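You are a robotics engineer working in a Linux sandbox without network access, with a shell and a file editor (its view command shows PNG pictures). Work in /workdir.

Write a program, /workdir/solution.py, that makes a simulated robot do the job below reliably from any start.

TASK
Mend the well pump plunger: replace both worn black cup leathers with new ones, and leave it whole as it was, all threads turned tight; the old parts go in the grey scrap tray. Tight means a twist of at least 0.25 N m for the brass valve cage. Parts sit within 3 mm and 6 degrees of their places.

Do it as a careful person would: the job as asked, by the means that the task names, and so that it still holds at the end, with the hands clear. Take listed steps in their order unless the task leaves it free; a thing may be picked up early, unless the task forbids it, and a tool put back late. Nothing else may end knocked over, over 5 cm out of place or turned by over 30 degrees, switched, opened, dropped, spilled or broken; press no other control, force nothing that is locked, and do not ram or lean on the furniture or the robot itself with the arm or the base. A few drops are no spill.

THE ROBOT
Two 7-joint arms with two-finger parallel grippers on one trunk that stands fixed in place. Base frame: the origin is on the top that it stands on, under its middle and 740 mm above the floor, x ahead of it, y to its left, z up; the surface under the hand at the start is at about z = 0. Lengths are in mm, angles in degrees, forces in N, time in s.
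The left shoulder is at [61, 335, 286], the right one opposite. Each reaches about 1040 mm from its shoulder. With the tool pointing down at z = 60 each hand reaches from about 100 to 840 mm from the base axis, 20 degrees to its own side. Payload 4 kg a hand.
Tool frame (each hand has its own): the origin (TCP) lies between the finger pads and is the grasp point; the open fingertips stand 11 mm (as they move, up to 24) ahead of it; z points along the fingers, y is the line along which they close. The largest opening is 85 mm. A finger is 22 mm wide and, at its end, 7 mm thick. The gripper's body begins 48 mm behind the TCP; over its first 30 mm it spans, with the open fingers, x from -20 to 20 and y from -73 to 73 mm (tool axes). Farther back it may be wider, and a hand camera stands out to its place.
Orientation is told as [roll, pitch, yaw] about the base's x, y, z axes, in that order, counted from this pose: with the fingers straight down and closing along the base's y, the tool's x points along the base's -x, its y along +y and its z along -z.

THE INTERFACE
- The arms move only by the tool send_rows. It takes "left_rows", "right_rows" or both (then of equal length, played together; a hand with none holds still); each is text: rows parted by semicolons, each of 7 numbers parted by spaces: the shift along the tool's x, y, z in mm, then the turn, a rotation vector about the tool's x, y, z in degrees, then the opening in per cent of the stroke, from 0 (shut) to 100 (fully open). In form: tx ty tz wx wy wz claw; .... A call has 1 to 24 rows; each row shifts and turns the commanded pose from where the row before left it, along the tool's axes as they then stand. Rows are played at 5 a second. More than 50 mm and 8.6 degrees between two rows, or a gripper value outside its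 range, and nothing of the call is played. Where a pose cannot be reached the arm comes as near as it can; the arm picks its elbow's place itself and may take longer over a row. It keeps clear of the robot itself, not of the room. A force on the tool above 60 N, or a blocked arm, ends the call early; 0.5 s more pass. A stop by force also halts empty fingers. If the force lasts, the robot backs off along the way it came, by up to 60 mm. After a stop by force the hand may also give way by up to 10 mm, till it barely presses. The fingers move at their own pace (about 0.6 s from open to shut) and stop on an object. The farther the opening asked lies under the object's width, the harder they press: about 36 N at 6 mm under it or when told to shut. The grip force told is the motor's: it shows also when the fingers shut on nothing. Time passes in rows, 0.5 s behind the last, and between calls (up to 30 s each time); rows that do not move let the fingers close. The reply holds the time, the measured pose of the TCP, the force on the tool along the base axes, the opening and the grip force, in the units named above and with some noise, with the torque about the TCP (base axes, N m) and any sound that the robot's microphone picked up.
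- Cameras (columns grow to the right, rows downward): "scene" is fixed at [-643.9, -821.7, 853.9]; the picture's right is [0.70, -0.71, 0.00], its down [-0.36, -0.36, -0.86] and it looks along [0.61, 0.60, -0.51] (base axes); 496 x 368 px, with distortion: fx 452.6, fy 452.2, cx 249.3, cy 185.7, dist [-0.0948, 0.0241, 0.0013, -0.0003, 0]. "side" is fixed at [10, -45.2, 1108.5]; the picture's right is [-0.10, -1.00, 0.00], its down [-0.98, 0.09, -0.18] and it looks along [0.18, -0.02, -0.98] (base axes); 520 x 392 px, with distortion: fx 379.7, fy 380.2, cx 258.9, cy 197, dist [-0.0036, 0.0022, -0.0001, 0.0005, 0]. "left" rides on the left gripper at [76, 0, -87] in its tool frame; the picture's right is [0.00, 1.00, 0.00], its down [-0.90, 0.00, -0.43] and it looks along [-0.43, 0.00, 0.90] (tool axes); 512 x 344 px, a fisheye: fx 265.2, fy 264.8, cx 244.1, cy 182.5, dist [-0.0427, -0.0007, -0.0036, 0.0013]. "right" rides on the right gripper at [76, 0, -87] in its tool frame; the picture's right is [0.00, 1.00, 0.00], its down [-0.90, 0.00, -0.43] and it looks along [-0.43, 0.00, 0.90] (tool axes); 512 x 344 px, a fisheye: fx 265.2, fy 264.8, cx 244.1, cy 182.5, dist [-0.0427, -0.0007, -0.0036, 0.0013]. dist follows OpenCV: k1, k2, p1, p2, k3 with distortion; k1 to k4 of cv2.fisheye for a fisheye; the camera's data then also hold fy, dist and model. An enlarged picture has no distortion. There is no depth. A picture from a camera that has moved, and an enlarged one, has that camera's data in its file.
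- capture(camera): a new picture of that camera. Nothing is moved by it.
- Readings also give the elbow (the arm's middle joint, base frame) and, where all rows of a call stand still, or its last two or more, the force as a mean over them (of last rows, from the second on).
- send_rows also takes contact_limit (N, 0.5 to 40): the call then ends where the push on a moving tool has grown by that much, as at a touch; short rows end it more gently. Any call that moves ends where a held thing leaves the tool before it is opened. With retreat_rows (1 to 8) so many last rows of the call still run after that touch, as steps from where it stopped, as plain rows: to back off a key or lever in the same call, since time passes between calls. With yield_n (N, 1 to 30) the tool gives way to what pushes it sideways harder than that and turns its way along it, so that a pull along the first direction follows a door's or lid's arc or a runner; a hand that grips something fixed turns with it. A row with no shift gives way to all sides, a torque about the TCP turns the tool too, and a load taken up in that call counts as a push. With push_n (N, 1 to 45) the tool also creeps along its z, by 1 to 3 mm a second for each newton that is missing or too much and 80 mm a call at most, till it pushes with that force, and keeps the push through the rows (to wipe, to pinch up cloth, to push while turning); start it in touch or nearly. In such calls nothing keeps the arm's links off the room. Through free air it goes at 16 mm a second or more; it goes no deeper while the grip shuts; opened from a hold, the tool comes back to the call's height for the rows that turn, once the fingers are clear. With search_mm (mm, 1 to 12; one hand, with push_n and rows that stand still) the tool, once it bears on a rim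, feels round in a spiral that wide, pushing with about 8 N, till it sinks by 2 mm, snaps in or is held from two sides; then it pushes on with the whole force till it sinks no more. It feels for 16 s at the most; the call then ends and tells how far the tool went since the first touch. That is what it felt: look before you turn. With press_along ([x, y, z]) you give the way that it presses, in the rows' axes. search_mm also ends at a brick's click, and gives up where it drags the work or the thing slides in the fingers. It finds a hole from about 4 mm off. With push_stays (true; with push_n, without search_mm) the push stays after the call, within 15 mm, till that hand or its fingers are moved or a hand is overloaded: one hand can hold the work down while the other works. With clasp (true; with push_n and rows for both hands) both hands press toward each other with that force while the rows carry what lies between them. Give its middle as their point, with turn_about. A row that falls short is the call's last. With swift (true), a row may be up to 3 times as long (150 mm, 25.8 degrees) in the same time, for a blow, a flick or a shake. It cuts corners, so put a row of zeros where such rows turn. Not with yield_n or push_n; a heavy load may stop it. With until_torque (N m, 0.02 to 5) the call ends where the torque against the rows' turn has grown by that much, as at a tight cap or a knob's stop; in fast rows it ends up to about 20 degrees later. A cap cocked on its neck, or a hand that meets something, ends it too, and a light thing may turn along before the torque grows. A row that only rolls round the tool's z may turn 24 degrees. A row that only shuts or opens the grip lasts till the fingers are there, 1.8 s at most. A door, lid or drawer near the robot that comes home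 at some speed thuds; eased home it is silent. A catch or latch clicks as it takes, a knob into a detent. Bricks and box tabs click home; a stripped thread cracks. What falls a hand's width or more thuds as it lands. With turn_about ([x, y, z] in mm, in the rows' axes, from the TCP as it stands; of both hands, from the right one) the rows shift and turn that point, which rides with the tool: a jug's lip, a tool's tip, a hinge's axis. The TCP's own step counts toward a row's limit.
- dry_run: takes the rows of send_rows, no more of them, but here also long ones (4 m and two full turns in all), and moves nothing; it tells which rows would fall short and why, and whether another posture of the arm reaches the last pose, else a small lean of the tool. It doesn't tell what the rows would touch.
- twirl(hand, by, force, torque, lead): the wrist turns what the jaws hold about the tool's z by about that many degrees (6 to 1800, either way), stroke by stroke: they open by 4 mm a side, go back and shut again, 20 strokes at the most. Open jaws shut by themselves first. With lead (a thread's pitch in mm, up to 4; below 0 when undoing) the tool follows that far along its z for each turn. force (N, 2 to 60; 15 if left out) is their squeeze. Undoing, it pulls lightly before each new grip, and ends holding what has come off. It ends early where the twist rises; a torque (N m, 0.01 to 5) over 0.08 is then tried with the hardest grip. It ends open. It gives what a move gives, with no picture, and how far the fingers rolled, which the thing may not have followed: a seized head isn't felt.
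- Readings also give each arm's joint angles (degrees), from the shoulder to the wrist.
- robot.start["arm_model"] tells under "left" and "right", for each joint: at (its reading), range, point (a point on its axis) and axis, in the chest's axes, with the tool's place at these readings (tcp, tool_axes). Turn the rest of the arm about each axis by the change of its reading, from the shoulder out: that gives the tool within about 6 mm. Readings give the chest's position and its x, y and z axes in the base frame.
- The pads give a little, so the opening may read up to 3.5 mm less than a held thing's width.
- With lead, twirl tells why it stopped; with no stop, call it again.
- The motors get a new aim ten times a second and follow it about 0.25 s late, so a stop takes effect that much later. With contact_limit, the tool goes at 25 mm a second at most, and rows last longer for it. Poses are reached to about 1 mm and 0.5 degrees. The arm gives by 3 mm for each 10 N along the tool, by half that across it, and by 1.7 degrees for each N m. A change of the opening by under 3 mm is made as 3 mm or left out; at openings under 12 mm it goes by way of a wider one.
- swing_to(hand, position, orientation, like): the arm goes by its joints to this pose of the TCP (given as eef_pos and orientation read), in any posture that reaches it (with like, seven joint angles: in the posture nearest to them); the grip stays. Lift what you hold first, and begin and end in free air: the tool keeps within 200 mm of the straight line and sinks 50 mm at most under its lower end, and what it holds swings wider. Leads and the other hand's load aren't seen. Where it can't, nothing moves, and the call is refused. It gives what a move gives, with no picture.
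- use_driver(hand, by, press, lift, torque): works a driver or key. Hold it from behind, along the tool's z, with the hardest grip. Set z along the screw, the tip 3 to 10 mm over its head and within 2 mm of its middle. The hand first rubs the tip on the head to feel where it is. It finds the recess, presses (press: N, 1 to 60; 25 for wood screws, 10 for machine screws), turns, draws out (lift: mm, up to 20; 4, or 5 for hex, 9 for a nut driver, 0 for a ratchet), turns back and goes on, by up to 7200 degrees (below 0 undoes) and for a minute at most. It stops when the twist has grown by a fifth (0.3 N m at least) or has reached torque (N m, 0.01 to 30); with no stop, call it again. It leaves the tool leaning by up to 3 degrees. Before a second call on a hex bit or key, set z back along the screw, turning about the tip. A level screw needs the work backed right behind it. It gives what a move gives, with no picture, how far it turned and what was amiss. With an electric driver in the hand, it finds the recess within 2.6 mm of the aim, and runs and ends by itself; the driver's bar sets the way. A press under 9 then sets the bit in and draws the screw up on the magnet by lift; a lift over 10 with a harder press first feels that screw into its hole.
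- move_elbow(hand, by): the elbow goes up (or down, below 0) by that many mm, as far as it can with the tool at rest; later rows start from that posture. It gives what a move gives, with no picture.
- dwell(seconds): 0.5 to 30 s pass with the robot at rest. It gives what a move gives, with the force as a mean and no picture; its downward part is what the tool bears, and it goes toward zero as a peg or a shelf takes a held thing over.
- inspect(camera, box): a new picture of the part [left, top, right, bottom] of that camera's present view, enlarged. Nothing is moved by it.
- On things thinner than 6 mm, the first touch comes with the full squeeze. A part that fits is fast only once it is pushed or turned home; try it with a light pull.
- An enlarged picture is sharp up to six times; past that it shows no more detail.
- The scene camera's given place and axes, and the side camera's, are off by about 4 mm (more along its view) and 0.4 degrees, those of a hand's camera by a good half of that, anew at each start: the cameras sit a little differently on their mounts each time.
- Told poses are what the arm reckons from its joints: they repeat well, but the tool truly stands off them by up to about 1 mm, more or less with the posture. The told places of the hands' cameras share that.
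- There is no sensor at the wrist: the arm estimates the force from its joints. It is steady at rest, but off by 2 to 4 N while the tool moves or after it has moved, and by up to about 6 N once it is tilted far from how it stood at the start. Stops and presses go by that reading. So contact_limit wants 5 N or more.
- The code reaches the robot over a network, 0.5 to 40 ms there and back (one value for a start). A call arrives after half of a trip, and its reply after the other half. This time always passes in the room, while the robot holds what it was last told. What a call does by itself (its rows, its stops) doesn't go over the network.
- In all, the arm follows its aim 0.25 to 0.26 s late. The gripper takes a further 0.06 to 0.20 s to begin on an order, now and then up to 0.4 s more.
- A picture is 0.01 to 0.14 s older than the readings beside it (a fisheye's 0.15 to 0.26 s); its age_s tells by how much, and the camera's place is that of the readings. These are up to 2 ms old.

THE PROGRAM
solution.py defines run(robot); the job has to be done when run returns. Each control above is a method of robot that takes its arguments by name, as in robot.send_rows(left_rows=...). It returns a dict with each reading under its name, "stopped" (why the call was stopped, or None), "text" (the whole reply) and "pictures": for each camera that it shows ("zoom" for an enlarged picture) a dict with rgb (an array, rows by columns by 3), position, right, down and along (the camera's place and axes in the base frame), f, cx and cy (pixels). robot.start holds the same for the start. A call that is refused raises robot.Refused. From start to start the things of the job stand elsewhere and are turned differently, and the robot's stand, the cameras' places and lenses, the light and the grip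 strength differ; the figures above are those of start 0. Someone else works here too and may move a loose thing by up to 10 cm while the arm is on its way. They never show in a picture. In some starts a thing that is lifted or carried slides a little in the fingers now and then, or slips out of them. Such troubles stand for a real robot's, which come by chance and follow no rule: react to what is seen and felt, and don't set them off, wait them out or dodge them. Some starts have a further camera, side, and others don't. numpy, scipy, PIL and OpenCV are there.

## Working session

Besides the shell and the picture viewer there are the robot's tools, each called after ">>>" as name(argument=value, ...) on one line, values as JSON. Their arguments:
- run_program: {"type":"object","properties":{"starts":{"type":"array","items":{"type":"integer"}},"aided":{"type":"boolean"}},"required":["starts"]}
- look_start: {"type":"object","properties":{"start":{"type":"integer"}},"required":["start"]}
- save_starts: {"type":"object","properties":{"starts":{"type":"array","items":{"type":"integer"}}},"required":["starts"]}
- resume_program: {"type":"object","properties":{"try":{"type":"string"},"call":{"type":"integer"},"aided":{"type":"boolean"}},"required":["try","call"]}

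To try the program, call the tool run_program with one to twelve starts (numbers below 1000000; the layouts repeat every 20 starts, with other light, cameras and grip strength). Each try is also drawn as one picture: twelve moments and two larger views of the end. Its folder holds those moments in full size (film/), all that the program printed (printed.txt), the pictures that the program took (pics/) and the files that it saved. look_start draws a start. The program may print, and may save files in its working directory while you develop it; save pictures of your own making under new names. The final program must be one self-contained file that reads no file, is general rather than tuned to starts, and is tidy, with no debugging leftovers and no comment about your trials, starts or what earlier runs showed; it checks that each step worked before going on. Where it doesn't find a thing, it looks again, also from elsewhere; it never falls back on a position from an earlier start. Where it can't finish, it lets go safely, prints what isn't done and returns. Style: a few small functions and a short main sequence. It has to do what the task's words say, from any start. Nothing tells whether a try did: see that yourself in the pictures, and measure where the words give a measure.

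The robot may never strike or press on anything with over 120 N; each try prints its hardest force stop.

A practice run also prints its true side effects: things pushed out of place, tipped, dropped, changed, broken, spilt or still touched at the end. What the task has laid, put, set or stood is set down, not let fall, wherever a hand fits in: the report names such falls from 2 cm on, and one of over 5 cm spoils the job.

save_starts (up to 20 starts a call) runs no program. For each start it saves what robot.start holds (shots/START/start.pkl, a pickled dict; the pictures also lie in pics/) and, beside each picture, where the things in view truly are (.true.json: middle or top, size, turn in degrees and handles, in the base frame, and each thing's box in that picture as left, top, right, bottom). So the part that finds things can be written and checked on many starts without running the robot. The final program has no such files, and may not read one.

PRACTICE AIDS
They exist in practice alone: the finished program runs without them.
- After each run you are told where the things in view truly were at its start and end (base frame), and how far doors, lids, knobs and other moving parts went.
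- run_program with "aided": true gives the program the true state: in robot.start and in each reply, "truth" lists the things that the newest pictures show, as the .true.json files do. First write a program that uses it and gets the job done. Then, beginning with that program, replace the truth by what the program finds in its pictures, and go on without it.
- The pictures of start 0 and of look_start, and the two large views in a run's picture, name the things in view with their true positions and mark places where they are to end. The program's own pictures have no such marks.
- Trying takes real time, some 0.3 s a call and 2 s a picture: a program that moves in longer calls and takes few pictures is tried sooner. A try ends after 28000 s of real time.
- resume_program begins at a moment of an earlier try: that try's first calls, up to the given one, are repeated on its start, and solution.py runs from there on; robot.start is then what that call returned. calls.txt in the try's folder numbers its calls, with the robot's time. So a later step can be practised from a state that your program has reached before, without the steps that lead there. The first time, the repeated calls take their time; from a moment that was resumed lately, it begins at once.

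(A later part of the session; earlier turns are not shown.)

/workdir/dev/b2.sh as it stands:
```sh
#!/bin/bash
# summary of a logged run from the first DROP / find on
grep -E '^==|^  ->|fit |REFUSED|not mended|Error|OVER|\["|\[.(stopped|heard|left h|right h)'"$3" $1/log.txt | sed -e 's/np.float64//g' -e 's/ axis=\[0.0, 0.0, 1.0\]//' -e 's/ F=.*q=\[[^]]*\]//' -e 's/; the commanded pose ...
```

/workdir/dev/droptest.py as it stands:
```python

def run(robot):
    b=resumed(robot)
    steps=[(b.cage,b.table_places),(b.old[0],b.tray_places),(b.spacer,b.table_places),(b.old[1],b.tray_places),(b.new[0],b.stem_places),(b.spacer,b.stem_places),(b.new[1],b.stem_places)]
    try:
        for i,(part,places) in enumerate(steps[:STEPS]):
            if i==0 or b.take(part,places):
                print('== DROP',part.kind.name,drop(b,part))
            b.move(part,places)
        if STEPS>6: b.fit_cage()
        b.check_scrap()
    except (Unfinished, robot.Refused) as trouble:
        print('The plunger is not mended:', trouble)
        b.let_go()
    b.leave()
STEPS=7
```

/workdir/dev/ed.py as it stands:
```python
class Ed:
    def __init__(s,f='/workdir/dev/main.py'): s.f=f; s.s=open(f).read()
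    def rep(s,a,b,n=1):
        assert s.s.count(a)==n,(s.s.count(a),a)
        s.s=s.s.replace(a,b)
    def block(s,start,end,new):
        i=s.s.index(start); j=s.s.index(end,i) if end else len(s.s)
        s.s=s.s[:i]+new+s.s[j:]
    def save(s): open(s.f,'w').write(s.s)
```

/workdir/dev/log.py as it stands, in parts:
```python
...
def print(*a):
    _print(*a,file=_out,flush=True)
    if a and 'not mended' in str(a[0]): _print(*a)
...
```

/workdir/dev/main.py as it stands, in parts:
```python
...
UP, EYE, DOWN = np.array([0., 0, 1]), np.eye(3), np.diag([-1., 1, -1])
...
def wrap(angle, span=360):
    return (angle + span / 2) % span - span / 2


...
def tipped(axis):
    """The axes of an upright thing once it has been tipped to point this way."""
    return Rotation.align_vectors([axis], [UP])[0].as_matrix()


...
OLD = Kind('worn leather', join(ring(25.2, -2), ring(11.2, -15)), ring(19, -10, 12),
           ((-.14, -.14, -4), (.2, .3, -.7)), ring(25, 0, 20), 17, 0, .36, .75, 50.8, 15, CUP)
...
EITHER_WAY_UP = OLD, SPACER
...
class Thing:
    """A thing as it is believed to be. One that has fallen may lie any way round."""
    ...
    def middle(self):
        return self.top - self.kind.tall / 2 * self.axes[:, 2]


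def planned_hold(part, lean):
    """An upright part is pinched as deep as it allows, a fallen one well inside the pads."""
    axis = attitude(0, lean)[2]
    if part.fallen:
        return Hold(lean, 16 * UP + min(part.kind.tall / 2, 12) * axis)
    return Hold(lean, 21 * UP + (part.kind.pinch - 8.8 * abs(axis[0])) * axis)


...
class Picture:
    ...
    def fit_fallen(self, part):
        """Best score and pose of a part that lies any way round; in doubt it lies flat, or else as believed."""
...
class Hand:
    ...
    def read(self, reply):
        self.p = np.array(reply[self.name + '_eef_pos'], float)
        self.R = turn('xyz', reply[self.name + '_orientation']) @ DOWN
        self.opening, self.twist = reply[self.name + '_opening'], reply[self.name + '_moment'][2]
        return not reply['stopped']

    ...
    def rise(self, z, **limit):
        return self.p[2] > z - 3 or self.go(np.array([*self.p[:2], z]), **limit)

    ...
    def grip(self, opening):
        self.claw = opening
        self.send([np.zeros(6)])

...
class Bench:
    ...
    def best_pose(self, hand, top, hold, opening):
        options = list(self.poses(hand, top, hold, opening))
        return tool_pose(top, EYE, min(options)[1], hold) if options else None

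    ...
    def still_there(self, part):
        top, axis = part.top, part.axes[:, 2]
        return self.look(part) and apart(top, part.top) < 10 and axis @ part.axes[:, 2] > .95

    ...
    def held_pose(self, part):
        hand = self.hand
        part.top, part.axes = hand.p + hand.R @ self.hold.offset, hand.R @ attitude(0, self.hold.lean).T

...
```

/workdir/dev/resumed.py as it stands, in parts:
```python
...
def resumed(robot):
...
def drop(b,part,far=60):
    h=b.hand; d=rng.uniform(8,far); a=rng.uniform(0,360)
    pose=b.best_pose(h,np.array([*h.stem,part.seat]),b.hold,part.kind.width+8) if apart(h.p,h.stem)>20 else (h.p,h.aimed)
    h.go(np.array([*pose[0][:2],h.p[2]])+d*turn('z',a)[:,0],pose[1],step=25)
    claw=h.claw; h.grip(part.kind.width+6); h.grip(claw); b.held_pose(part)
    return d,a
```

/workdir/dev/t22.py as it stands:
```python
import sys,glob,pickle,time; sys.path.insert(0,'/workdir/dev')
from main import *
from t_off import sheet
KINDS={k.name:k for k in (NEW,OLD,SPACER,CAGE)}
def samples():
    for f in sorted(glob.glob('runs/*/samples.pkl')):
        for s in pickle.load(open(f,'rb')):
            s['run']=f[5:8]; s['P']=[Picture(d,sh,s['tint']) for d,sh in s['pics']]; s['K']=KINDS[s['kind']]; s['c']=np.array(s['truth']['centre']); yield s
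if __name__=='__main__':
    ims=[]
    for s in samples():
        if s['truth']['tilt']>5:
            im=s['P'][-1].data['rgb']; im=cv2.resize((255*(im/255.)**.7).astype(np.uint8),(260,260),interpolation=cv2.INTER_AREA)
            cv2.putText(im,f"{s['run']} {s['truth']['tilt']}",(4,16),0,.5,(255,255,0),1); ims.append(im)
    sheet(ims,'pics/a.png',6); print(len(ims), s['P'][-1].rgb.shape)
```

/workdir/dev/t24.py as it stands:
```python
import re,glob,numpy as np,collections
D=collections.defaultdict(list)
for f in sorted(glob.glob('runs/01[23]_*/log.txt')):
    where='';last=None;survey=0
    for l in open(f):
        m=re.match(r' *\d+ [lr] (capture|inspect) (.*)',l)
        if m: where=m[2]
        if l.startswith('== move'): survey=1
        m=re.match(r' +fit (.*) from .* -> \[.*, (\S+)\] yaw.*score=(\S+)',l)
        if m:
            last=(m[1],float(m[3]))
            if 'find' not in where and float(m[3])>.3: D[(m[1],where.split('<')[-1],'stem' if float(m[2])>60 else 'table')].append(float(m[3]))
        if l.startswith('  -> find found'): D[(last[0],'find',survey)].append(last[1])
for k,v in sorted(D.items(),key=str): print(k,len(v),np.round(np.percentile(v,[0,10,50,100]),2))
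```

```bash
cd /workdir && cat > dev/e10.py <<'EOF'
from ed import Ed
e=Ed()
e.rep('''        return score - .08, Thing(part.kind, seen.middle() + part.kind.tall / 2 * axis, tipped(axis))
''','''        afloat = abs(axis[2]) > .95 and seen.middle()[2] > part.kind.tall / 2 + 15
        return 0 if afloat else score, Thing(part.kind, seen.middle() + part.kind.tall / 2 * axis, tipped(axis))
''')
e.rep('''        """Best score and pose of a part that lies any way round; in doubt it lies flat, or else as believed."""''',
'''        """Best score and pose of a part that lies any way round; in doubt it lies flat, or else as believed.

        What seems to lie flat in the air is a wider thing farther off.
        """''')
e.rep('''            if not (on_stem or self.still_there(part)):''','''            if not (on_stem or part.fallen or self.still_there(part)):''')
e.save()
EOF
cd dev && python e10.py && cd .. && cat > dev/t28.py <<'EOF'
# false-positive scores of fallen fits: every kind tried on every sample's close-up, and on empty places
import sys,time; sys.path.insert(0,'/workdir/dev')
from t22 import *
for s in list(samples())[::2]:
    P=s['P'][-1]; out=[]
    for K in KINDS.values():
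        if K is s['K'] or (K is OLD)!=(s['K'] is OLD): continue
        ray=s['c']-P.position; c=s['c']+ray*(22-s['c'][2])/ray[2] if s['c'][2]<50 else s['c']
        sc,seen=P.fit_fallen(Thing(K,c+K.tall/2*UP)); out.append(f"{K.name} {sc:.2f} z{seen.middle()[2]:.0f} t{np.degrees(np.arccos(seen.axes[2,2])):.0f}")
    if out: print(s['run'],s['K'].name,s['truth']['tilt'],out,flush=True)
EOF
python dev/t28.py
```

```text
025 valve cage 98 ['new leather 0.56 z36 t76', 'spacer 0.51 z3 t78']
025 spacer 29 ['new leather 0.56 z81 t70', 'valve cage 0.00 z96 t13']
027 valve cage 98 ['new leather 0.40 z-6 t77', 'spacer 0.59 z13 t77']
027 spacer 90 ['new leather 0.35 z15 t51', 'valve cage 0.26 z-5 t2']
027 new leather 0 ['spacer 0.00 z40 t4', 'valve cage 0.55 z15 t15']
028 valve cage 90 ['new leather 0.40 z27 t44', 'spacer 0.65 z34 t75']
028 spacer 180 ['new leather 0.64 z-5 t12', 'valve cage 0.57 z29 t18']
028 new leather 0 ['spacer 0.00 z41 t7', 'valve cage 0.55 z16 t7']
029 valve cage 96 ['new leather 0.52 z-0 t53', 'spacer 0.62 z34 t87']
030 valve cage 98 ['new leather 0.49 z39 t77', 'spacer 0.63 z20 t70']
031 valve cage 97 ['new leather 0.63 z28 t90', 'spacer 0.47 z6 t23']
031 spacer 180 ['new leather 0.57 z-4 t13', 'valve cage 0.62 z31 t29']
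```

```bash
cd /workdir && cat dev/main.py dev/resumed.py dev/droptest.py dev/log.py > solution.py; python -c "import solution"
```

```text
(no output)
```

>>> resume_program(try="013_start44", call=133, aided=true)

```text
start 44: the program ran to its end; ended at 218 s after 16 calls; force stops 0; side effects: none; picture: runs/035_start44/film.png
truly, at the start (base frame, mm): new tan cup leather middle [284.0, 335.0, 9.0], turned 140.0 degrees; bronze spacer middle [210.0, 0.0, 64.0], turned -90.0 degrees; new tan cup leather middle [162.0, 219.0, 9.0], turned 127.0 degrees; brass valve cage middle [210.0, 0.0, 109.0], turned -90.0 degrees; worn black cup leather middle [210.0, 0.0, 57.0], turned -90.0 degrees; worn black cup leather middle [210.0, 0.0, 84.0], turned -90.0 degrees; well scrap top [220.0, -250.0, 4.0], turned -90.0 degrees; pump plunger leaflet middle [472.0, -95.0, 133.0], turned -91.0 degrees; pump cylinder middle [610.0, 450.0, 135.0], turned -90.0 degrees
truly, at the end (base frame, mm): new tan cup leather middle [284.0, 335.0, 9.0], turned 140.0 degrees; bronze spacer middle [210.0, 0.0, 64.0], turned -90.0 degrees; new tan cup leather middle [162.0, 219.0, 9.0], turned 127.0 degrees; brass valve cage middle [309.0, -11.0, 19.0], turned -76.0 degrees; worn black cup leather middle [210.0, 0.0, 57.0], turned -90.0 degrees; worn black cup leather middle [210.0, 0.0, 85.0], turned -90.0 degrees; well scrap top [220.0, -250.0, 4.0], turned -90.0 degrees
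The plunger is not mended: the valve cage cannot be gripped as it lies
```

>>> resume_program(try="013_start51", call=135, aided=true)

```text
start 51: the program ran to its end; ended at 436 s after 110 calls; force stops 0; side effects: none; picture: runs/036_start51/film.png
truly, at the start (base frame, mm): new tan cup leather middle [282.0, 240.0, 9.0], turned 104.0 degrees; bronze spacer middle [310.0, 100.0, 64.0], turned -90.0 degrees; new tan cup leather middle [391.0, 365.0, 9.0], turned -123.0 degrees; brass valve cage middle [310.0, 100.0, 109.0], turned -90.0 degrees; worn black cup leather middle [310.0, 100.0, 57.0], turned -90.0 degrees; worn black cup leather middle [310.0, 100.0, 84.0], turned -90.0 degrees; well scrap top [320.0, -150.0, 4.0], turned -90.0 degrees; grey scrap tray middle [320.0, -150.0, 17.0], turned -90.0 degrees; pump cylinder middle [710.0, 550.0, 135.0], turned -90.0 degrees; pump plunger leaflet middle [624.0, 183.0, 133.0], turned -77.0 degrees
truly, at the end (base frame, mm): new tan cup leather middle [282.0, 240.0, 9.0], turned 104.0 degrees; bronze spacer middle [310.0, 100.0, 64.0], turned -90.0 degrees; new tan cup leather middle [391.0, 365.0, 9.0], turned -123.0 degrees; brass valve cage middle [189.0, 85.0, 29.0], turned 165.0 degrees; worn black cup leather middle [310.0, 100.0, 57.0], turned -90.0 degrees; worn black cup leather middle [310.0, 100.0, 85.0], turned -90.0 degrees; well scrap top [320.0, -150.0, 4.0], turned -90.0 degrees
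The plunger is not mended: the valve cage was not found
```

```bash
cd /workdir; dev/b2.sh runs/035_start44 170 '|TRUTH (brass)' | head -50; dev/b2.sh runs/036_start51 170 '|TRUTH (brass)' | head -90
```

```text
 TRUTH brass valve cage [([209.0, 1.0, 145.0], -88.0, 0)]
 TRUTH brass valve cage [([233.0, -5.0, 144.0], -88.0, 1)]
 TRUTH brass valve cage [([309.0, -11.0, 19.0], -76.0, 99)]
== DROP valve cage (24.089979499715508, 346.56714171990484)
== move valve cage
== find valve cage
 fit valve cage from [580.0, 420.0, 58.0] -> [580.6, 419.4, 58.0] yaw=15.5 score=0.23
 fit valve cage from [317.5, -17.5, 58.0] -> [316.9, -16.9, 58.0] yaw=1.7 score=0.23
 fit valve cage from [555.0, 387.5, 58.0] -> [554.4, 388.1, 58.0] yaw=32.5 score=0.19
 fit FALLEN valve cage from [300.5, -14.7, 22.0] -> [309.1, -10.6, 17.6] axis=[0.97, 0.19, -0.15] score=0.62
 -> find found
The plunger is not mended: the valve cage cannot be gripped as it lies
 TRUTH brass valve cage [([310.0, 100.0, 145.0], -90.0, 0)]
 TRUTH brass valve cage [([309.0, 114.0, 145.0], -90.0, 0)]
 TRUTH brass valve cage [([308.0, 116.0, 133.0], -90.0, 1)]
 TRUTH brass valve cage [([308.0, 114.0, 133.0], -90.0, 1)]
== DROP valve cage (13.881033088328703, 97.05077431874267)
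== move valve cage
== find valve cage
 TRUTH brass valve cage [([308.0, 114.0, 153.0], -90.0, 1)]
 TRUTH brass valve cage [([309.0, 114.0, 252.0], -165.0, 1)]
 TRUTH brass valve cage [([309.0, 115.0, 252.0], -165.0, 1)]
 fit valve cage from [262.5, 297.5, 58.0] -> [262.5, 296.9, 58.0] yaw=6.0 score=0.33
 fit valve cage from [262.5, 296.9, 58.0] -> [259.9, 297.9, 58.0] yaw=-14.7 score=0.18
 TRUTH brass valve cage [([293.0, 176.0, 153.0], -165.0, 1)]
 TRUTH brass valve cage [([294.0, 176.0, 112.0], -165.0, 1)]
 fit FALLEN valve cage from [294.0, 174.3, 22.0] -> [296.6, 181.1, 49.6] axis=[0.14, -0.13, 0.98] score=0.00
 TRUTH brass valve cage [([294.0, 176.0, 153.0], -165.0, 1)]
 TRUTH brass valve cage [([325.0, 211.0, 152.0], -150.0, 1)]
 TRUTH brass valve cage [([326.0, 211.0, 112.0], -150.0, 1)]
 TRUTH brass valve cage [([326.0, 211.0, 113.0], -150.0, 1)]
 fit FALLEN valve cage from [326.5, 210.1, 22.0] -> [313.6, 226.0, 44.7] axis=[0.16, -0.09, 0.98] score=0.00
 TRUTH brass valve cage [([326.0, 211.0, 152.0], -150.0, 1)]
 TRUTH brass valve cage [([243.0, 194.0, 153.0], -165.0, 1)]
 TRUTH brass valve cage [([243.0, 194.0, 112.0], -165.0, 1)]
 TRUTH brass valve cage [([242.0, 194.0, 112.0], -165.0, 1)]
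 fit FALLEN valve cage from [243.4, 193.4, 22.0] -> [232.3, 206.8, 44.3] axis=[-0.02, -0.32, 0.95] score=0.26
 TRUTH brass valve cage [([243.0, 194.0, 152.0], -165.0, 1)]
 TRUTH brass valve cage [([269.0, 83.0, 353.0], 180.0, 11)]
 TRUTH brass valve cage [([269.0, 84.0, 353.0], 180.0, 11)]
 fit valve cage from [272.5, 262.5, 58.0] -> [272.5, 263.1, 58.0] yaw=28.3 score=0.25
 fit valve cage from [290.0, 160.0, 58.0] -> [288.8, 158.8, 58.0] yaw=-0.0 score=0.26
 TRUTH brass valve cage [([275.0, 129.0, 152.0], -180.0, 1)]
 TRUTH brass valve cage [([274.0, 129.0, 113.0], 180.0, 1)]
 fit FALLEN valve cage from [274.1, 127.6, 22.0] -> [276.9, 133.6, 48.5] axis=[0.05, -0.08, 1.0] score=0.00
 TRUTH brass valve cage [([274.0, 128.0, 153.0], 180.0, 1)]
 TRUTH brass valve cage [([325.0, 178.0, 153.0], -165.0, 1)]
 TRUTH brass valve cage [([325.0, 176.0, 112.0], -165.0, 1)]
 fit FALLEN valve cage from [325.4, 175.2, 22.0] -> [320.5, 188.1, 41.3] axis=[0.34, -0.36, 0.87] score=0.28
 TRUTH brass valve cage [([325.0, 176.0, 153.0], -165.0, 1)]
 TRUTH brass valve cage [([234.0, 132.0, 153.0], -180.0, 1)]
 TRUTH brass valve cage [([235.0, 131.0, 112.0], -180.0, 1)]
 fit FALLEN valve cage from [235.1, 130.0, 22.0] -> [241.5, 144.6, 22.9] axis=[-0.18, 0.27, 0.95] score=0.25
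 TRUTH brass valve cage [([235.0, 131.0, 153.0], 180.0, 1)]
 TRUTH brass valve cage [([221.0, 166.0, 152.0], -180.0, 1)]
 TRUTH brass valve cage [([221.0, 167.0, 111.0], -180.0, 1)]
 TRUTH brass valve cage [([221.0, 166.0, 112.0], 180.0, 1)]
 fit FALLEN valve cage from [220.6, 164.9, 22.0] -> [217.4, 181.3, 41.9] axis=[-0.01, -0.3, 0.95] score=0.30
 TRUTH brass valve cage [([220.0, 166.0, 152.0], 180.0, 1)]
 TRUTH brass valve cage [([270.0, 273.0, 353.0], -180.0, 11)]
 fit valve cage from [272.5, 450.0, 58.0] -> [273.8, 450.6, 58.0] yaw=30.8 score=0.25
 fit valve cage from [255.0, 350.0, 58.0] -> [255.0, 348.1, 58.0] yaw=57.5 score=0.21
 TRUTH brass valve cage [([287.0, 316.0, 153.0], -135.0, 1)]
 TRUTH brass valve cage [([287.0, 316.0, 113.0], -135.0, 1)]
 TRUTH brass valve cage [([288.0, 315.0, 113.0], -135.0, 1)]
 fit FALLEN valve cage from [289.1, 314.8, 22.0] -> [275.4, 324.5, 48.2] axis=[0.08, -0.01, 1.0] score=0.00
 TRUTH brass valve cage [([288.0, 315.0, 153.0], -135.0, 1)]
 TRUTH brass valve cage [([238.0, 321.0, 152.0], -135.0, 1)]
 TRUTH brass valve cage [([238.0, 320.0, 112.0], -135.0, 1)]
 fit FALLEN valve cage from [239.0, 319.2, 22.0] -> [229.4, 331.0, 51.6] axis=[-0.0, -0.11, 0.99] score=0.00
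 TRUTH brass valve cage [([238.0, 320.0, 153.0], -135.0, 1)]
 TRUTH brass valve cage [([323.0, 353.0, 152.0], -120.0, 1)]
 TRUTH brass valve cage [([323.0, 354.0, 112.0], -120.0, 1)]
 fit FALLEN valve cage from [324.4, 352.7, 22.0] -> [314.9, 364.1, 44.2] axis=[0.38, -0.17, 0.91] score=0.25
 TRUTH brass valve cage [([323.0, 353.0, 153.0], -120.0, 1)]
 TRUTH brass valve cage [([270.0, -56.0, 362.0], 180.0, 36)]
 TRUTH brass valve cage [([270.0, -55.0, 361.0], 180.0, 36)]
 fit valve cage from [277.5, -37.5, 58.0] -> [273.1, -36.2, 58.0] yaw=35.0 score=0.36
 fit valve cage from [242.5, -132.5, 58.0] -> [242.5, -133.1, 58.0] yaw=4.3 score=0.22
 fit valve cage from [267.5, -572.5, 58.0] -> [265.6, -573.1, 58.0] yaw=-1.0 score=0.19
 fit valve cage from [273.1, -36.2, 58.0] -> [272.8, -31.7, 58.0] yaw=26.9 score=0.16
 TRUTH brass valve cage [([284.0, -9.0, 152.0], 180.0, 1)]
 TRUTH brass valve cage [([285.0, -8.0, 113.0], 180.0, 1)]
 fit FALLEN valve cage from [285.1, -9.4, 22.0] -> [281.8, 6.7, 42.6] axis=[0.06, -0.35, 0.94] score=0.29
 TRUTH brass valve cage [([284.0, -8.0, 152.0], 180.0, 1)]
 TRUTH brass valve cage [([321.0, -35.0, 152.0], 180.0, 1)]
 TRUTH brass valve cage [([320.0, -34.0, 112.0], -180.0, 1)]
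 TRUTH brass valve cage [([320.0, -35.0, 113.0], -180.0, 1)]
 fit FALLEN valve cage from [320.7, -36.4, 22.0] -> [322.3, -31.9, 39.7] axis=[-0.06, 0.08, 1.0] score=0.22
 TRUTH brass valve cage [([320.0, -34.0, 153.0], 180.0, 1)]
 TRUTH brass valve cage [([231.0, -26.0, 152.0], 165.0, 1)]
 TRUTH brass valve cage [([231.0, -27.0, 112.0], 165.0, 1)]
 TRUTH brass valve cage [([231.0, -27.0, 113.0], 165.0, 1)]
 fit FALLEN valve cage from [230.9, -27.3, 22.0] -> [241.2, -11.1, 40.5] axis=[0.15, -0.18, 0.97] score=0.26
 TRUTH brass valve cage [([231.0, -26.0, 152.0], 165.0, 1)]
 TRUTH brass valve cage [([223.0, -84.0, 152.0], 165.0, 1)]
 TRUTH brass valve cage [([223.0, -84.0, 113.0], 165.0, 1)]
 TRUTH brass valve cage [([223.0, -83.0, 113.0], 165.0, 1)]
 fit FALLEN valve cage from [222.7, -84.7, 22.0] -> [233.7, -70.4, 52.4] axis=[0.05, -0.19, 0.98] score=0.00
 TRUTH brass valve cage [([223.0, -83.0, 153.0], 165.0, 1)]
 TRUTH brass valve cage [([310.0, 101.0, 182.0], -180.0, 1)]
 fit FALLEN valve cage from [310.1, 99.5, 127.0] -> [311.0, 89.8, 133.7] axis=[0.07, 0.05, 1.0] score=0.00
```

```bash
cd /workdir && cat > dev/e11.py <<'EOF'
from ed import Ed
e=Ed()
e.rep('''def tool_pose(top, axes, yaw, hold):''','''def righted(part, hold):
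    """The hold by which a part is stood up: on its nearer end, and as upright as the tool can lean."""
    return planned_hold(part, np.clip(wrap(hold.lean, 180), -60, 60))


def tool_pose(top, axes, yaw, hold):''')
e.rep('''            leans, yaws = range(-180, 180, 15) if part.kind in EITHER_WAY_UP else range(-60, 61, 15), range(0, 360, 15)''',
'''            leans, yaws = range(-180, 180, 15) if part.kind in EITHER_WAY_UP else range(-90, 90, 15), range(0, 360, 15)''')
e.rep('''                hold, upright = planned_hold(part, lean), planned_hold(part, wrap(lean, 180))
                fits = any(self.best_pose(hand, goal, upright, opening - 6) for goal in goals)
''','''                hold = planned_hold(part, lean)
                fits = any(self.best_pose(hand, goal, righted(part, hold), opening - 6) for goal in goals)
''')
e.rep('''.4 * abs(upright.lean)''','''.4 * abs(wrap(lean, 180))''')
e.rep('''part, planned_hold(part, wrap(self.hold.lean, 180)), True''','''part, righted(part, self.hold), True''')
e.save()
EOF
cd dev && python e11.py && cd .. && python - <<'EOF'
s=open('dev/resumed.py').read()
s=s.replace("claw=h.claw; h.grip(part.kind.width+6); h.grip(claw); b.held_pose(part)","claw=h.claw; h.grip(part.kind.width+10); b.held_pose(part); h.rise(h.p[2]+40); h.grip(claw)")
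open('dev/resumed.py','w').write(s)
EOF
cat dev/main.py dev/resumed.py dev/droptest.py dev/log.py > solution.py; python -c "import solution"
```

```text
(no output)
```

>>> resume_program(try="013_start44", call=133, aided=true)

```text
start 44: the program ran to its end; ended at 746 s after 388 calls; force stops 0; side effects: none; picture: runs/037_start44/film.png
truly, at the start (base frame, mm): new tan cup leather middle [284.0, 335.0, 9.0], turned 140.0 degrees; bronze spacer middle [210.0, 0.0, 64.0], turned -90.0 degrees; new tan cup leather middle [162.0, 219.0, 9.0], turned 127.0 degrees; brass valve cage middle [210.0, 0.0, 109.0], turned -90.0 degrees; worn black cup leather middle [210.0, 0.0, 57.0], turned -90.0 degrees; worn black cup leather middle [210.0, 0.0, 84.0], turned -90.0 degrees; well scrap top [220.0, -250.0, 4.0], turned -90.0 degrees; pump plunger leaflet middle [472.0, -95.0, 133.0], turned -91.0 degrees; pump cylinder middle [610.0, 450.0, 135.0], turned -90.0 degrees
truly, at the end (base frame, mm): new tan cup leather middle [210.0, 1.0, 57.0], turned -89.0 degrees; bronze spacer middle [211.0, 0.0, 64.0], turned 134.0 degrees; new tan cup leather middle [107.0, 276.0, 9.0], turned 123.0 degrees; brass valve cage middle [271.0, 135.0, 29.0], turned 90.0 degrees; worn black cup leather middle [223.0, -298.0, 13.0], turned 38.0 degrees; worn black cup leather middle [222.0, -226.0, 13.0], turned 78.0 degrees; well scrap top [219.0, -268.0, 4.0], turned -91.0 degrees
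The plunger is not mended: the new leather did not get to its place
```

```bash
cd /workdir; dev/b2.sh runs/037_start44 150 | awk '/^ fit [^F]/ {if (match($0,/score=[0-9.]+/) && substr($0,RSTART+6,4)+0<0.36) next} {print}' | head -230
```

```text
== DROP valve cage (17.624449803714946, 80.99469025095362)
== move valve cage
== find valve cage
 fit FALLEN valve cage from [190.5, 159.7, 22.0] -> [181.7, 169.1, 30.3] axis=[-0.03, 0.1, 0.99] score=0.32
 fit FALLEN valve cage from [281.8, 334.5, 22.0] -> [288.9, 328.6, 20.1] axis=[0.24, -0.31, 0.92] score=0.53
 -> find found
 -> grasp ('left', 45, 0)
 fit FALLEN valve cage from [288.9, 328.6, 20.1] -> [281.5, 322.4, 41.3] axis=[0.06, -0.45, 0.89] score=0.55
 -> take False
 -> grasp ('left', 105, 0)
 fit FALLEN valve cage from [281.5, 322.4, 41.3] -> [289.9, 303.2, 55.1] axis=[0.14, -0.49, 0.86] score=0.53
 -> take False
 -> grasp ('left', 105, 0)
 fit FALLEN valve cage from [289.9, 303.2, 55.1] -> [290.6, 307.4, 44.5] axis=[0.26, -0.51, 0.82] score=0.53
 -> take False
== find valve cage
 fit FALLEN valve cage from [183.0, 172.9, 22.0] -> [179.1, 186.5, 15.7] axis=[0.13, -0.99, -0.1] score=0.68
 -> find found
 -> grasp ('right', 270, -60)
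 fit FALLEN valve cage from [179.1, 186.5, 15.7] -> [179.8, 183.7, 19.8] axis=[0.12, -0.99, 0.03] score=0.54
 -> take True
 66 r go<lower<set_down            t=335.2 p=[256.1, 135.2, 62.7] o=[0.3, -60.2, -0.3] ["stopped in row 4: touch
 -> set_down True
 fit valve cage from [269.9, 135.2, 58.0] -> [272.0, 134.6, 58.0] yaw=-0.0 score=0.74
 -> put True
 -> move done
 -> grasp ('left', 60, 0)
 fit worn leather from [209.6, -0.3, 93.0] -> [210.4, 0.5, 93.8] yaw=-0.0 score=0.50
 -> take True
== DROP worn leather (25.83171892242373, 257.76550108112815)
== move worn leather
== find worn leather
 fit worn leather from [120.0, -160.0, 17.0] -> [116.9, -161.9, 17.0] yaw=-0.0 score=0.64
 fit worn leather from [116.9, -161.9, 17.0] -> [118.4, -158.9, 17.0] yaw=-0.0 score=0.51
 -> find found
 -> grasp ('left', 0, 0)
 fit worn leather from [118.4, -158.9, 17.0] -> [116.9, -158.9, 17.0] yaw=-0.0 score=0.39
 -> take False
== find worn leather
 fit worn leather from [117.5, -160.0, 17.0] -> [117.5, -161.2, 17.0] yaw=-0.0 score=0.65
 fit worn leather from [117.5, -161.2, 17.0] -> [116.8, -160.5, 17.0] yaw=-0.0 score=0.51
 fit FALLEN worn leather from [116.2, -163.2, 22.0] -> [116.9, -159.2, 9.6] axis=[-0.33, -0.24, 0.91] score=0.86
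 -> find found
 -> grasp ('left', 15, -15)
 fit FALLEN worn leather from [116.9, -159.2, 9.6] -> [115.7, -159.5, 10.6] axis=[-0.02, -0.0, 1.0] score=0.81
 -> take False
 -> grasp ('left', 0, 0)
 fit FALLEN worn leather from [115.7, -159.5, 10.6] -> [116.0, -159.4, 9.8] axis=[-0.17, 0.02, 0.98] score=0.86
 -> take True
 fit scrap tray from [221.9, -248.5, 33.0] -> [221.2, -249.9, 33.0] yaw=0.1 score=0.61
 137 l go<lower<set_down            t=432.7 p=[221.2, -215.0, 30.0] o=[0.0, 0.0, 60.2] ["stopped in row 3: touch
 -> set_down True
 fit FALLEN worn leather from [221.2, -215.0, 12.5] -> [220.8, -214.5, 14.6] axis=[-0.01, -0.04, 1.0] score=0.93
 -> put True
 -> move done
 -> grasp ('left', 75, 0)
 fit spacer from [209.6, -0.3, 76.0] -> [209.5, -0.7, 77.0] yaw=-0.0 score=0.62
 -> take True
== DROP spacer (59.90822628391088, 283.2958307735835)
== move spacer
== find spacer
 fit FALLEN spacer from [252.8, -148.2, 22.0] -> [250.9, -146.1, 17.9] axis=[0.97, 0.26, 0.01] score=0.88
 -> find found
 -> grasp ('left', 15, -120)
 fit FALLEN spacer from [250.9, -146.1, 17.9] -> [250.6, -147.3, 20.3] axis=[0.97, 0.25, 0.01] score=0.84
 173 l go<lower<take                t=484.1 p=[242.7, -150.2, 49.9] o=[-0.1, -30.7, 14.8] ["stopped in row 3: touch
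 -> take False
 -> grasp ('left', 180, 75)
 fit FALLEN spacer from [250.6, -147.3, 20.3] -> [250.7, -146.8, 20.2] axis=[0.96, 0.28, -0.01] score=0.99
 -> take True
 190 l go<lower<set_down            t=516.5 p=[299.4, -91.1, 24.5] o=[-0.6, 60.5, 89.2] ["stopped in row 3: touch
 -> set_down True
 fit spacer from [299.3, -104.9, 24.0] -> [298.8, -105.1, 24.0] yaw=89.7 score=0.83
 -> put True
 -> move done
 -> grasp ('left', 165, 0)
 fit worn leather from [209.6, -0.3, 65.0] -> [208.9, -0.3, 66.5] yaw=-0.0 score=0.50
 -> take True
== DROP worn leather (48.80324057237082, 288.4247209777911)
== move worn leather
== find worn leather
 fit worn leather from [267.5, -150.0, 17.0] -> [267.5, -149.4, 17.0] yaw=-0.0 score=1.00
 fit worn leather from [267.5, -149.4, 17.0] -> [266.8, -148.6, 17.0] yaw=-0.0 score=0.72
 -> find found
 -> grasp ('left', 75, 0)
 fit worn leather from [266.8, -148.6, 17.0] -> [266.8, -147.9, 17.0] yaw=-0.0 score=0.76
 fit worn leather from [266.8, -147.9, 17.0] -> [266.8, -147.9, 17.0] yaw=-0.0 score=0.62
 -> take True
 fit scrap tray from [221.2, -249.9, 33.0] -> [296.8, -137.1, 33.0] yaw=-16.1 score=0.36
== find scrap tray
 fit scrap tray from [220.0, -270.0, 33.0] -> [219.4, -270.0, 33.0] yaw=-1.3 score=0.75
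 fit scrap tray from [219.4, -270.0, 33.0] -> [217.9, -270.0, 33.0] yaw=-0.8 score=0.69
 -> find found
 fit worn leather from [218.1, -306.6, 141.4] -> [213.2, -314.1, 143.4] yaw=60.0 score=0.43
 -> look_in_hand ((0.0), [9.0, 0.5, -4.0])
 242 l go<lower<set_down            t=578.2 p=[222.4, -299.1, 27.4] o=[0.0, 0.0, 60.0] ["stopped in row 4: touch
 -> set_down True
 fit worn leather from [217.5, -306.6, 21.0] -> [222.7, -297.6, 21.0] yaw=60.0 score=0.61
 -> put True
 -> move done
 -> grasp ('left', 120, -15)
 fit new leather from [282.2, 332.7, 17.0] -> [283.3, 335.0, 17.0] yaw=-0.0 score=0.94
 fit new leather from [283.3, 335.0, 17.0] -> [283.2, 335.0, 17.0] yaw=-0.0 score=0.95
 -> take True
== DROP new leather (45.08872218328884, 327.89047904538484)
== move new leather
== find new leather
 fit new leather from [332.5, 12.5, 17.0] -> [331.2, 11.9, 17.0] yaw=-0.0 score=0.61
 fit new leather from [331.2, 11.9, 17.0] -> [332.2, 14.2, 17.0] yaw=-0.0 score=0.92
 -> find found
 -> grasp ('right', 345, 0)
 fit new leather from [332.2, 14.2, 17.0] -> [332.8, 14.7, 17.0] yaw=-0.0 score=0.91
 fit new leather from [332.8, 14.7, 17.0] -> [332.8, 14.5, 17.0] yaw=-0.0 score=0.87
 -> take True
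 fit new leather from [210.3, 0.2, 141.2] -> [209.6, -0.3, 133.3] yaw=-14.9 axis=[-0.0, 0.0, 1.0] score=0.61
 -> look_in_hand ((0.1), [0.5, -0.64, 5.88])
 293 r go<lower<set_down            t=645.8 p=[211.1, 0.7, 70.7] o=[0.0, 0.1, -15.2] ["stopped in row 3: touch
 -> set_down True
 fit new leather from [210.3, 0.0, 65.0] -> [210.5, 0.8, 65.1] yaw=-15.2 score=0.70
 -> put True
 -> move done
 -> grasp ('right', 225, 0)
 fit spacer from [298.8, -105.1, 24.0] -> [299.6, -104.0, 24.0] yaw=89.7 score=0.76
 fit spacer from [299.6, -104.0, 24.0] -> [299.2, -104.2, 24.0] yaw=89.7 score=0.75
 -> take True
== DROP spacer (58.19909527717703, 71.46061341837841)
== move spacer
== find spacer
 fit spacer from [200.0, 150.0, 24.0] -> [198.8, 150.0, 24.0] yaw=-0.0 score=0.74
 fit spacer from [198.8, 150.0, 24.0] -> [199.8, 149.6, 24.0] yaw=-0.0 score=0.81
 -> find found
 -> grasp ('right', 315, 0)
 fit spacer from [199.8, 149.6, 24.0] -> [198.7, 149.4, 24.0] yaw=-0.0 score=0.77
 fit spacer from [198.7, 149.4, 24.0] -> [198.5, 149.2, 24.0] yaw=-0.0 score=0.69
 -> take True
 fit spacer from [210.1, -0.6, 147.4] -> [209.9, -0.5, 139.0] yaw=-74.8 axis=[-0.0, 0.01, 1.0] score=0.63
 -> look_in_hand ((0.5), [0.14, -0.12, 13.44])
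 341 r go<lower<set_down            t=697.7 p=[210.8, -0.7, 89.9] o=[-0.4, 0.4, -75.3] ["stopped in row 3: touch
 -> set_down True
 fit spacer from [210.3, 0.0, 76.0] -> [210.9, 0.7, 77.2] yaw=-75.3 score=0.50
 -> put True
 -> move done
 -> grasp ('right', 195, 0)
 -> take False
== move new leather
== find new leather
 fit new leather from [107.5, 277.5, 17.0] -> [108.8, 277.5, 17.0] yaw=-0.0 score=0.70
 fit new leather from [108.8, 277.5, 17.0] -> [107.9, 275.8, 17.0] yaw=-0.0 score=0.87
 -> find found
 -> grasp ('right', 315, 30)
 357 r go<travel<take               t=716.5 p=[126.6, 255.1, 226.8] o=[0.0, 22.3, -60.3] ['right hand out of reach, approached as far as the arm can: 
 358 r go<travel<take               t=717.4 p=[126.6, 255.4, 225.8] o=[-0.1, 22.3, -60.4] ['right hand out of reach, approached as far as the arm can:
 -> take False
 -> grasp ('right', 150, -15)
 360 r go<travel<take               t=719.0 p=[126.7, 255.4, 225.9] o=[-0.1, 22.3, -60.4] ['right hand out of reach, approached as far as the arm can:
 361 r go<travel<take               t=719.7 p=[126.7, 255.4, 225.9] o=[-0.1, 22.3, -60.4] ['right hand out of reach, approached as far as the arm can:
 -> take False
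 -> grasp ('right', 315, 30)
 363 r go<travel<take               t=721.3 p=[126.7, 255.4, 225.9] o=[-0.1, 22.3, -60.4] ['right hand out of reach, approached as far as the arm can:
 364 r go<travel<take               t=722.0 p=[126.7, 255.4, 225.9] o=[-0.1, 22.3, -60.4] ['right hand out of reach, approached as far as the arm can:
 -> take False
 -> grasp ('right', 270, 30)
 366 r go<travel<take               t=723.6 p=[126.7, 255.4, 225.9] o=[-0.1, 22.3, -60.4] ['right hand out of reach, approached as far as the arm can:
 367 r go<travel<take               t=724.3 p=[126.7, 255.4, 225.9] o=[-0.1, 22.3, -60.4] ['right hand out of reach, approached as far as the arm can:
 -> take False
 -> grasp ('right', 150, -15)
 369 r go<travel<take               t=725.9 p=[126.7, 255.4, 225.9] o=[-0.1, 22.3, -60.4] ['right hand out of reach, approached as far as the arm can:
 370 r go<travel<take               t=726.6 p=[126.7, 255.4, 225.9] o=[-0.1, 22.3, -60.4] ['right hand out of reach, approached as far as the arm can:
 -> take False
 -> grasp ('right', 315, 30)
 372 r go<travel<take               t=728.2 p=[126.7, 255.4, 225.9] o=[-0.1, 22.3, -60.4] ['right hand out of reach, approached as far as the arm can:
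 373 r go<travel<take               t=729.0 p=[126.7, 255.4, 225.9] o=[-0.1, 22.3, -60.4] ['right hand out of reach, approached as far as the arm can:
 -> take False
 -> grasp ('right', 270, 30)
 375 r go<travel<take               t=730.5 p=[126.7, 255.4, 225.9] o=[-0.1, 22.3, -60.4] ['right hand out of reach, approached as far as the arm can:
 376 r go<travel<take               t=731.3 p=[126.7, 255.4, 225.9] o=[-0.1, 22.3, -60.4] ['right hand out of reach, approached as far as the arm can:
 -> take False
 -> grasp ('right', 150, -15)
 378 r go<travel<take               t=732.8 p=[126.7, 255.4, 225.9] o=[-0.1, 22.3, -60.4] ['right hand out of reach, approached as far as the arm can:
 379 r go<travel<take               t=733.6 p=[126.7, 255.4, 225.9] o=[-0.1, 22.3, -60.4] ['right hand out of reach, approached as far as the arm can:
 -> take False
 -> grasp ('right', 315, 30)
 381 r go<travel<take               t=735.1 p=[126.7, 255.4, 225.9] o=[-0.1, 22.3, -60.4] ['right hand out of reach, approached as far as the arm can:
 382 r go<travel<take               t=735.9 p=[126.7, 255.4, 225.9] o=[-0.1, 22.3, -60.4] ['right hand out of reach, approached as far as the arm can:
 -> take False
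 -> grasp ('right', 270, 30)
 384 r go<travel<take               t=737.4 p=[126.7, 255.4, 225.9] o=[-0.1, 22.3, -60.4] ['right hand out of reach, approached as far as the arm can:
 385 r go<travel<take               t=738.2 p=[126.7, 255.4, 225.9] o=[-0.1, 22.3, -60.4] ['right hand out of reach, approached as far as the arm can:
 -> take False
The plunger is not mended: the new leather did not get to its place
```

```bash
cd /workdir && grep -E '^ 35[0-9]|^ 36[01]|^ 38[5-9]' runs/037_start44/log.txt | cut -c1-420; grep -n -E '^35[78]|^ *35[78]' runs/037_start44/calls.txt | cut -c1-400; tail -8 runs/037_start44/calls.txt | cut -c1-300
```

```text
 350 r inspect zoom<look<still_there
 351 r go<rise<travel               t=709.8 p=[162.3, 216.5, 198.6] o=[0.0, -0.1, -165.1] F=[-1.4, -0.2, 1.0] M=[0.13, -0.21, -0.14] w=85.2 q=[90, 39, 19, 72, -13, 71, -55] 
 352 r go<travel<hover              t=712.0 p=[160.7, 215.8, 300.3] o=[-0.1, -0.1, -105.0] F=[-1.0, 0.1, -2.5] M=[0.02, -0.13, -0.2] w=85.2 q=[82, 35, 6, 59, -4, 86, -2] 
 354 r capture view<sightings<find
 356 r inspect zoom<look<find
 357 r go<travel<take               t=716.5 p=[126.6, 255.1, 226.8] o=[0.0, 22.3, -60.3] F=[-0.1, -0.2, -1.5] M=[0.24, 0.03, -0.22] w=65.2 q=[67, 32, -13, 84, -10, 49, 48] ['right hand out of reach, approached as far as the arm can: row 7 (row 7: the arm would meet the other arm; short by 4.0 mm and 2.0']
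 358 r go<travel<take               t=717.4 p=[126.6, 255.4, 225.8] o=[-0.1, 22.3, -60.4] F=[-1.1, -0.3, -1.5] M=[0.21, -0.08, -0.25] w=65.2 q=[67, 32, -13, 84, -10, 49, 48] ['right hand out of reach, approached as far as the arm can: row 1 (row 1: the arm would meet the other arm; short by 31.0 mm and 4.']
 359 r grip<take<move               t=718.2 p=[126.7, 255.4, 226.0] o=[-0.1, 22.3, -60.4] F=[-1.4, -0.3, -1.3] M=[0.21, -0.13, -0.26] w=65.2 q=[67, 32, -13, 84, -10, 49, 48] 
 360 r go<travel<take               t=719.0 p=[126.7, 255.4, 225.9] o=[-0.1, 22.3, -60.4] F=[-1.2, -0.3, -1.5] M=[0.22, -0.1, -0.26] w=65.2 q=[67, 32, -13, 84, -10, 49, 48] ['right hand out of reach, approached as far as the arm can: row 1 (row 1: the arm would meet the other arm; short by 2.0 mm and 8.0']
 361 r go<travel<take               t=719.7 p=[126.7, 255.4, 225.9] o=[-0.1, 22.3, -60.4] F=[-1.1, -0.4, -1.3] M=[0.23, -0.09, -0.26] w=65.2 q=[67, 32, -13, 84, -10, 49, 48] ['right hand out of reach, approached as far as the arm can: row 1 (row 1: the arm would meet the other arm; short by 6.0 mm and 8.0']
 385 r go<travel<take               t=738.2 p=[126.7, 255.4, 225.9] o=[-0.1, 22.3, -60.4] F=[-1.1, -0.3, -1.4] M=[0.22, -0.1, -0.26] w=65.2 q=[67, 32, -13, 84, -10, 49, 48] ['right hand out of reach, approached as far as the arm can: row 1 (row 1: the arm would meet the other arm; short by 31.0 mm and 8.']
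 386 r grip<take<move               t=738.9 p=[126.7, 255.4, 225.9] o=[-0.1, 22.3, -60.4] F=[-1.2, -0.1, -1.4] M=[0.19, -0.1, -0.25] w=65.2 q=[67, 32, -13, 84, -10, 49, 48] 
 387 r go<leave                     t=741.8 p=[269.4, -91.6, 399.7] o=[0.3, 10.4, -90.1] F=[-1.5, 0.9, -2.1] M=[-0.03, -0.03, -0.1] w=65.2 q=[44, -5, 3, 95, -7, 83, 49] 
 388 r swing<park<leave             t=745.8 p=[259.6, -419.4, 499.2] o=[0.1, 0.1, -143.5] F=[-0.1, 0.1, -2.5] M=[0.12, 0.04, -0.18] w=65.2 q=[-24, -10, 0, 80, 0, 110, 61] 
357:357 557.3 s send_rows
358:358 559.3 s send_rows
514 735.1 s send_rows
515 735.9 s send_rows
516 736.6 s send_rows
517 737.4 s send_rows
518 738.2 s send_rows
519 738.9 s send_rows
520 741.8 s send_rows
521 745.8 s swing_to
```

View /workdir/runs/037_start44/film.png

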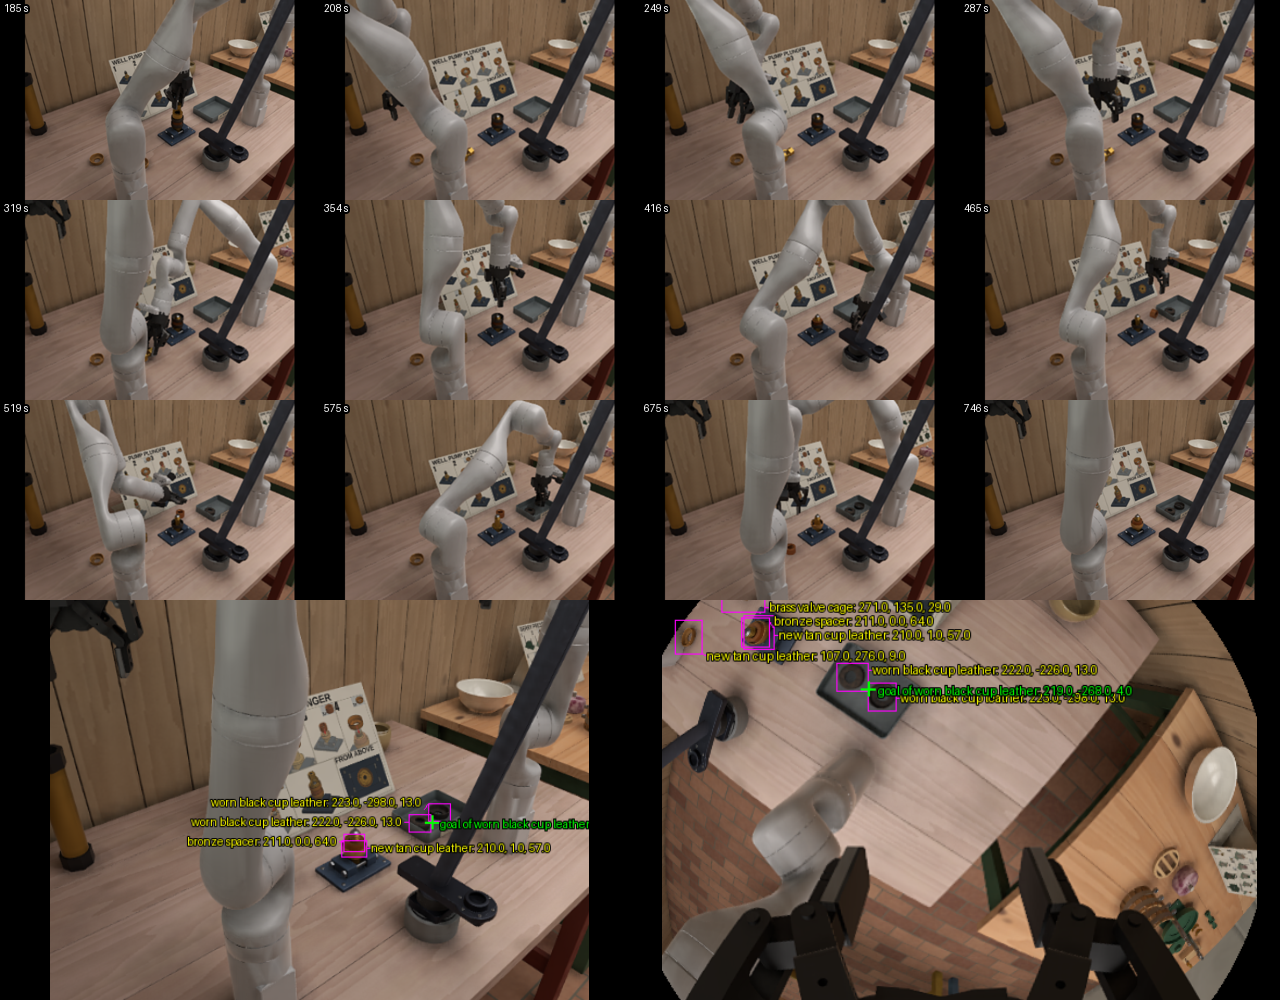

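```bash
cd /workdir && python dev/t24.py; grep -n "def spots" -A16 dev/main.py
```

```text
('new leather', 'find', 0) 40 [0.67 0.74 0.9  0.98]
('new leather', 'find', 1) 4 [0.83 0.85 0.92 0.92]
('new leather', 'put', 'stem') 38 [0.64 0.69 0.79 0.91]
('new leather', 'set_down', 'stem') 44 [0.41 0.55 0.7  0.95]
('new leather', 'still_there', 'table') 51 [0.74 0.82 0.93 1.05]
('new leather', 'take', 'table') 16 [0.51 0.57 0.74 0.98]
('scrap tray', 'find', 0) 20 [0.61 0.65 0.73 0.86]
('scrap tray', 'find', 1) 21 [0.36 0.42 0.63 0.72]
('scrap tray', 'look', 'table') 39 [0.33 0.44 0.52 0.67]
('spacer', 'find', 1) 3 [0.65 0.68 0.81 0.89]
('spacer', 'put', 'stem') 19 [0.45 0.5  0.57 0.75]
('spacer', 'put', 'table') 19 [0.6  0.69 0.79 0.89]
('spacer', 'set_down', 'stem') 46 [0.47 0.61 0.75 0.93]
('spacer', 'still_there', 'stem') 13 [0.5  0.52 0.56 0.62]
('spacer', 'still_there', 'table') 26 [0.64 0.72 0.82 0.91]
('spacer', 'take', 'stem') 7 [0.54 0.56 0.61 0.71]
('spacer', 'take', 'table') 8 [0.58 0.61 0.76 0.97]
('valve cage', 'find', 0) 20 [0.53 0.58 0.76 0.99]
('valve cage', 'put', 'stem') 19 [0.6  0.67 0.79 0.92]
('valve cage', 'put', 'table') 19 [0.59 0.63 0.74 0.87]
('valve cage', 'release_cage', 'stem') 428 [0.53 0.62 0.75 0.95]
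('valve cage', 'set_down', 'stem') 38 [0.58 0.59 0.68 0.82]
('valve cage', 'still_there', 'stem') 12 [0.71 0.74 0.83 0.86]
('valve cage', 'still_there', 'table') 24 [0.69 0.74 0.86 0.93]
('valve cage', 'survey', 'stem') 120 [0.46 0.52 0.78 0.93]
('valve cage', 'take', 'stem') 8 [0.58 0.58 0.62 0.64]
('valve cage', 'take', 'table') 7 [0.65 0.66 0.73 0.77]
('worn leather', 'check_scrap', 'table') 36 [0.64 0.68 0.75 0.96]
('worn leather', 'find', 1) 2 [0.64 0.66 0.72 0.79]
('worn leather', 'put', 'table') 40 [0.57 0.61 0.68 0.85]
('worn leather', 'set_down', 'stem') 45 [0.5  0.58 0.66 0.8 ]
('worn leather', 'still_there', 'stem') 24 [0.42 0.44 0.55 0.63]
('worn leather', 'still_there', 'table') 4 [0.6  0.61 0.68 0.76]
('worn leather', 'take', 'stem') 14 [0.5  0.51 0.59 0.66]
256:    def spots(self, kind, skin, step, taken, far):
257-        """Where on the table a thing's colour shows, other than in line with the places already taken.
258-
259-        Beyond far, wood must show round it, as the leaflet there has pictures of the parts.
260-        """
261-        tops = grid((400, 600, 0), step) + (250, 0, kind.tall)
262-        tops = tops[self.coloured(kind.tints, skin, tops)]
263-        if len(tops):
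264-            around = ring(np.ptp(kind.edges[0, :, 1]) / 2 + 18, -kind.tall, 16)
265-            tops = tops[(tops[:, 0] < far) | self.coloured(WOOD, around, tops)]
266-        for place in taken:
267-            ray = place - self.position
268-            tops = tops[apart(tops, place + ray * (kind.tall - place[2]) / ray[2]) > 35]
269-        return tops
270-
271-    def blotches(self, part, taken, far):
272-        """Fallen parts as they may lie in the small blotches of a part's colour, from the nearest to its last place."""
```

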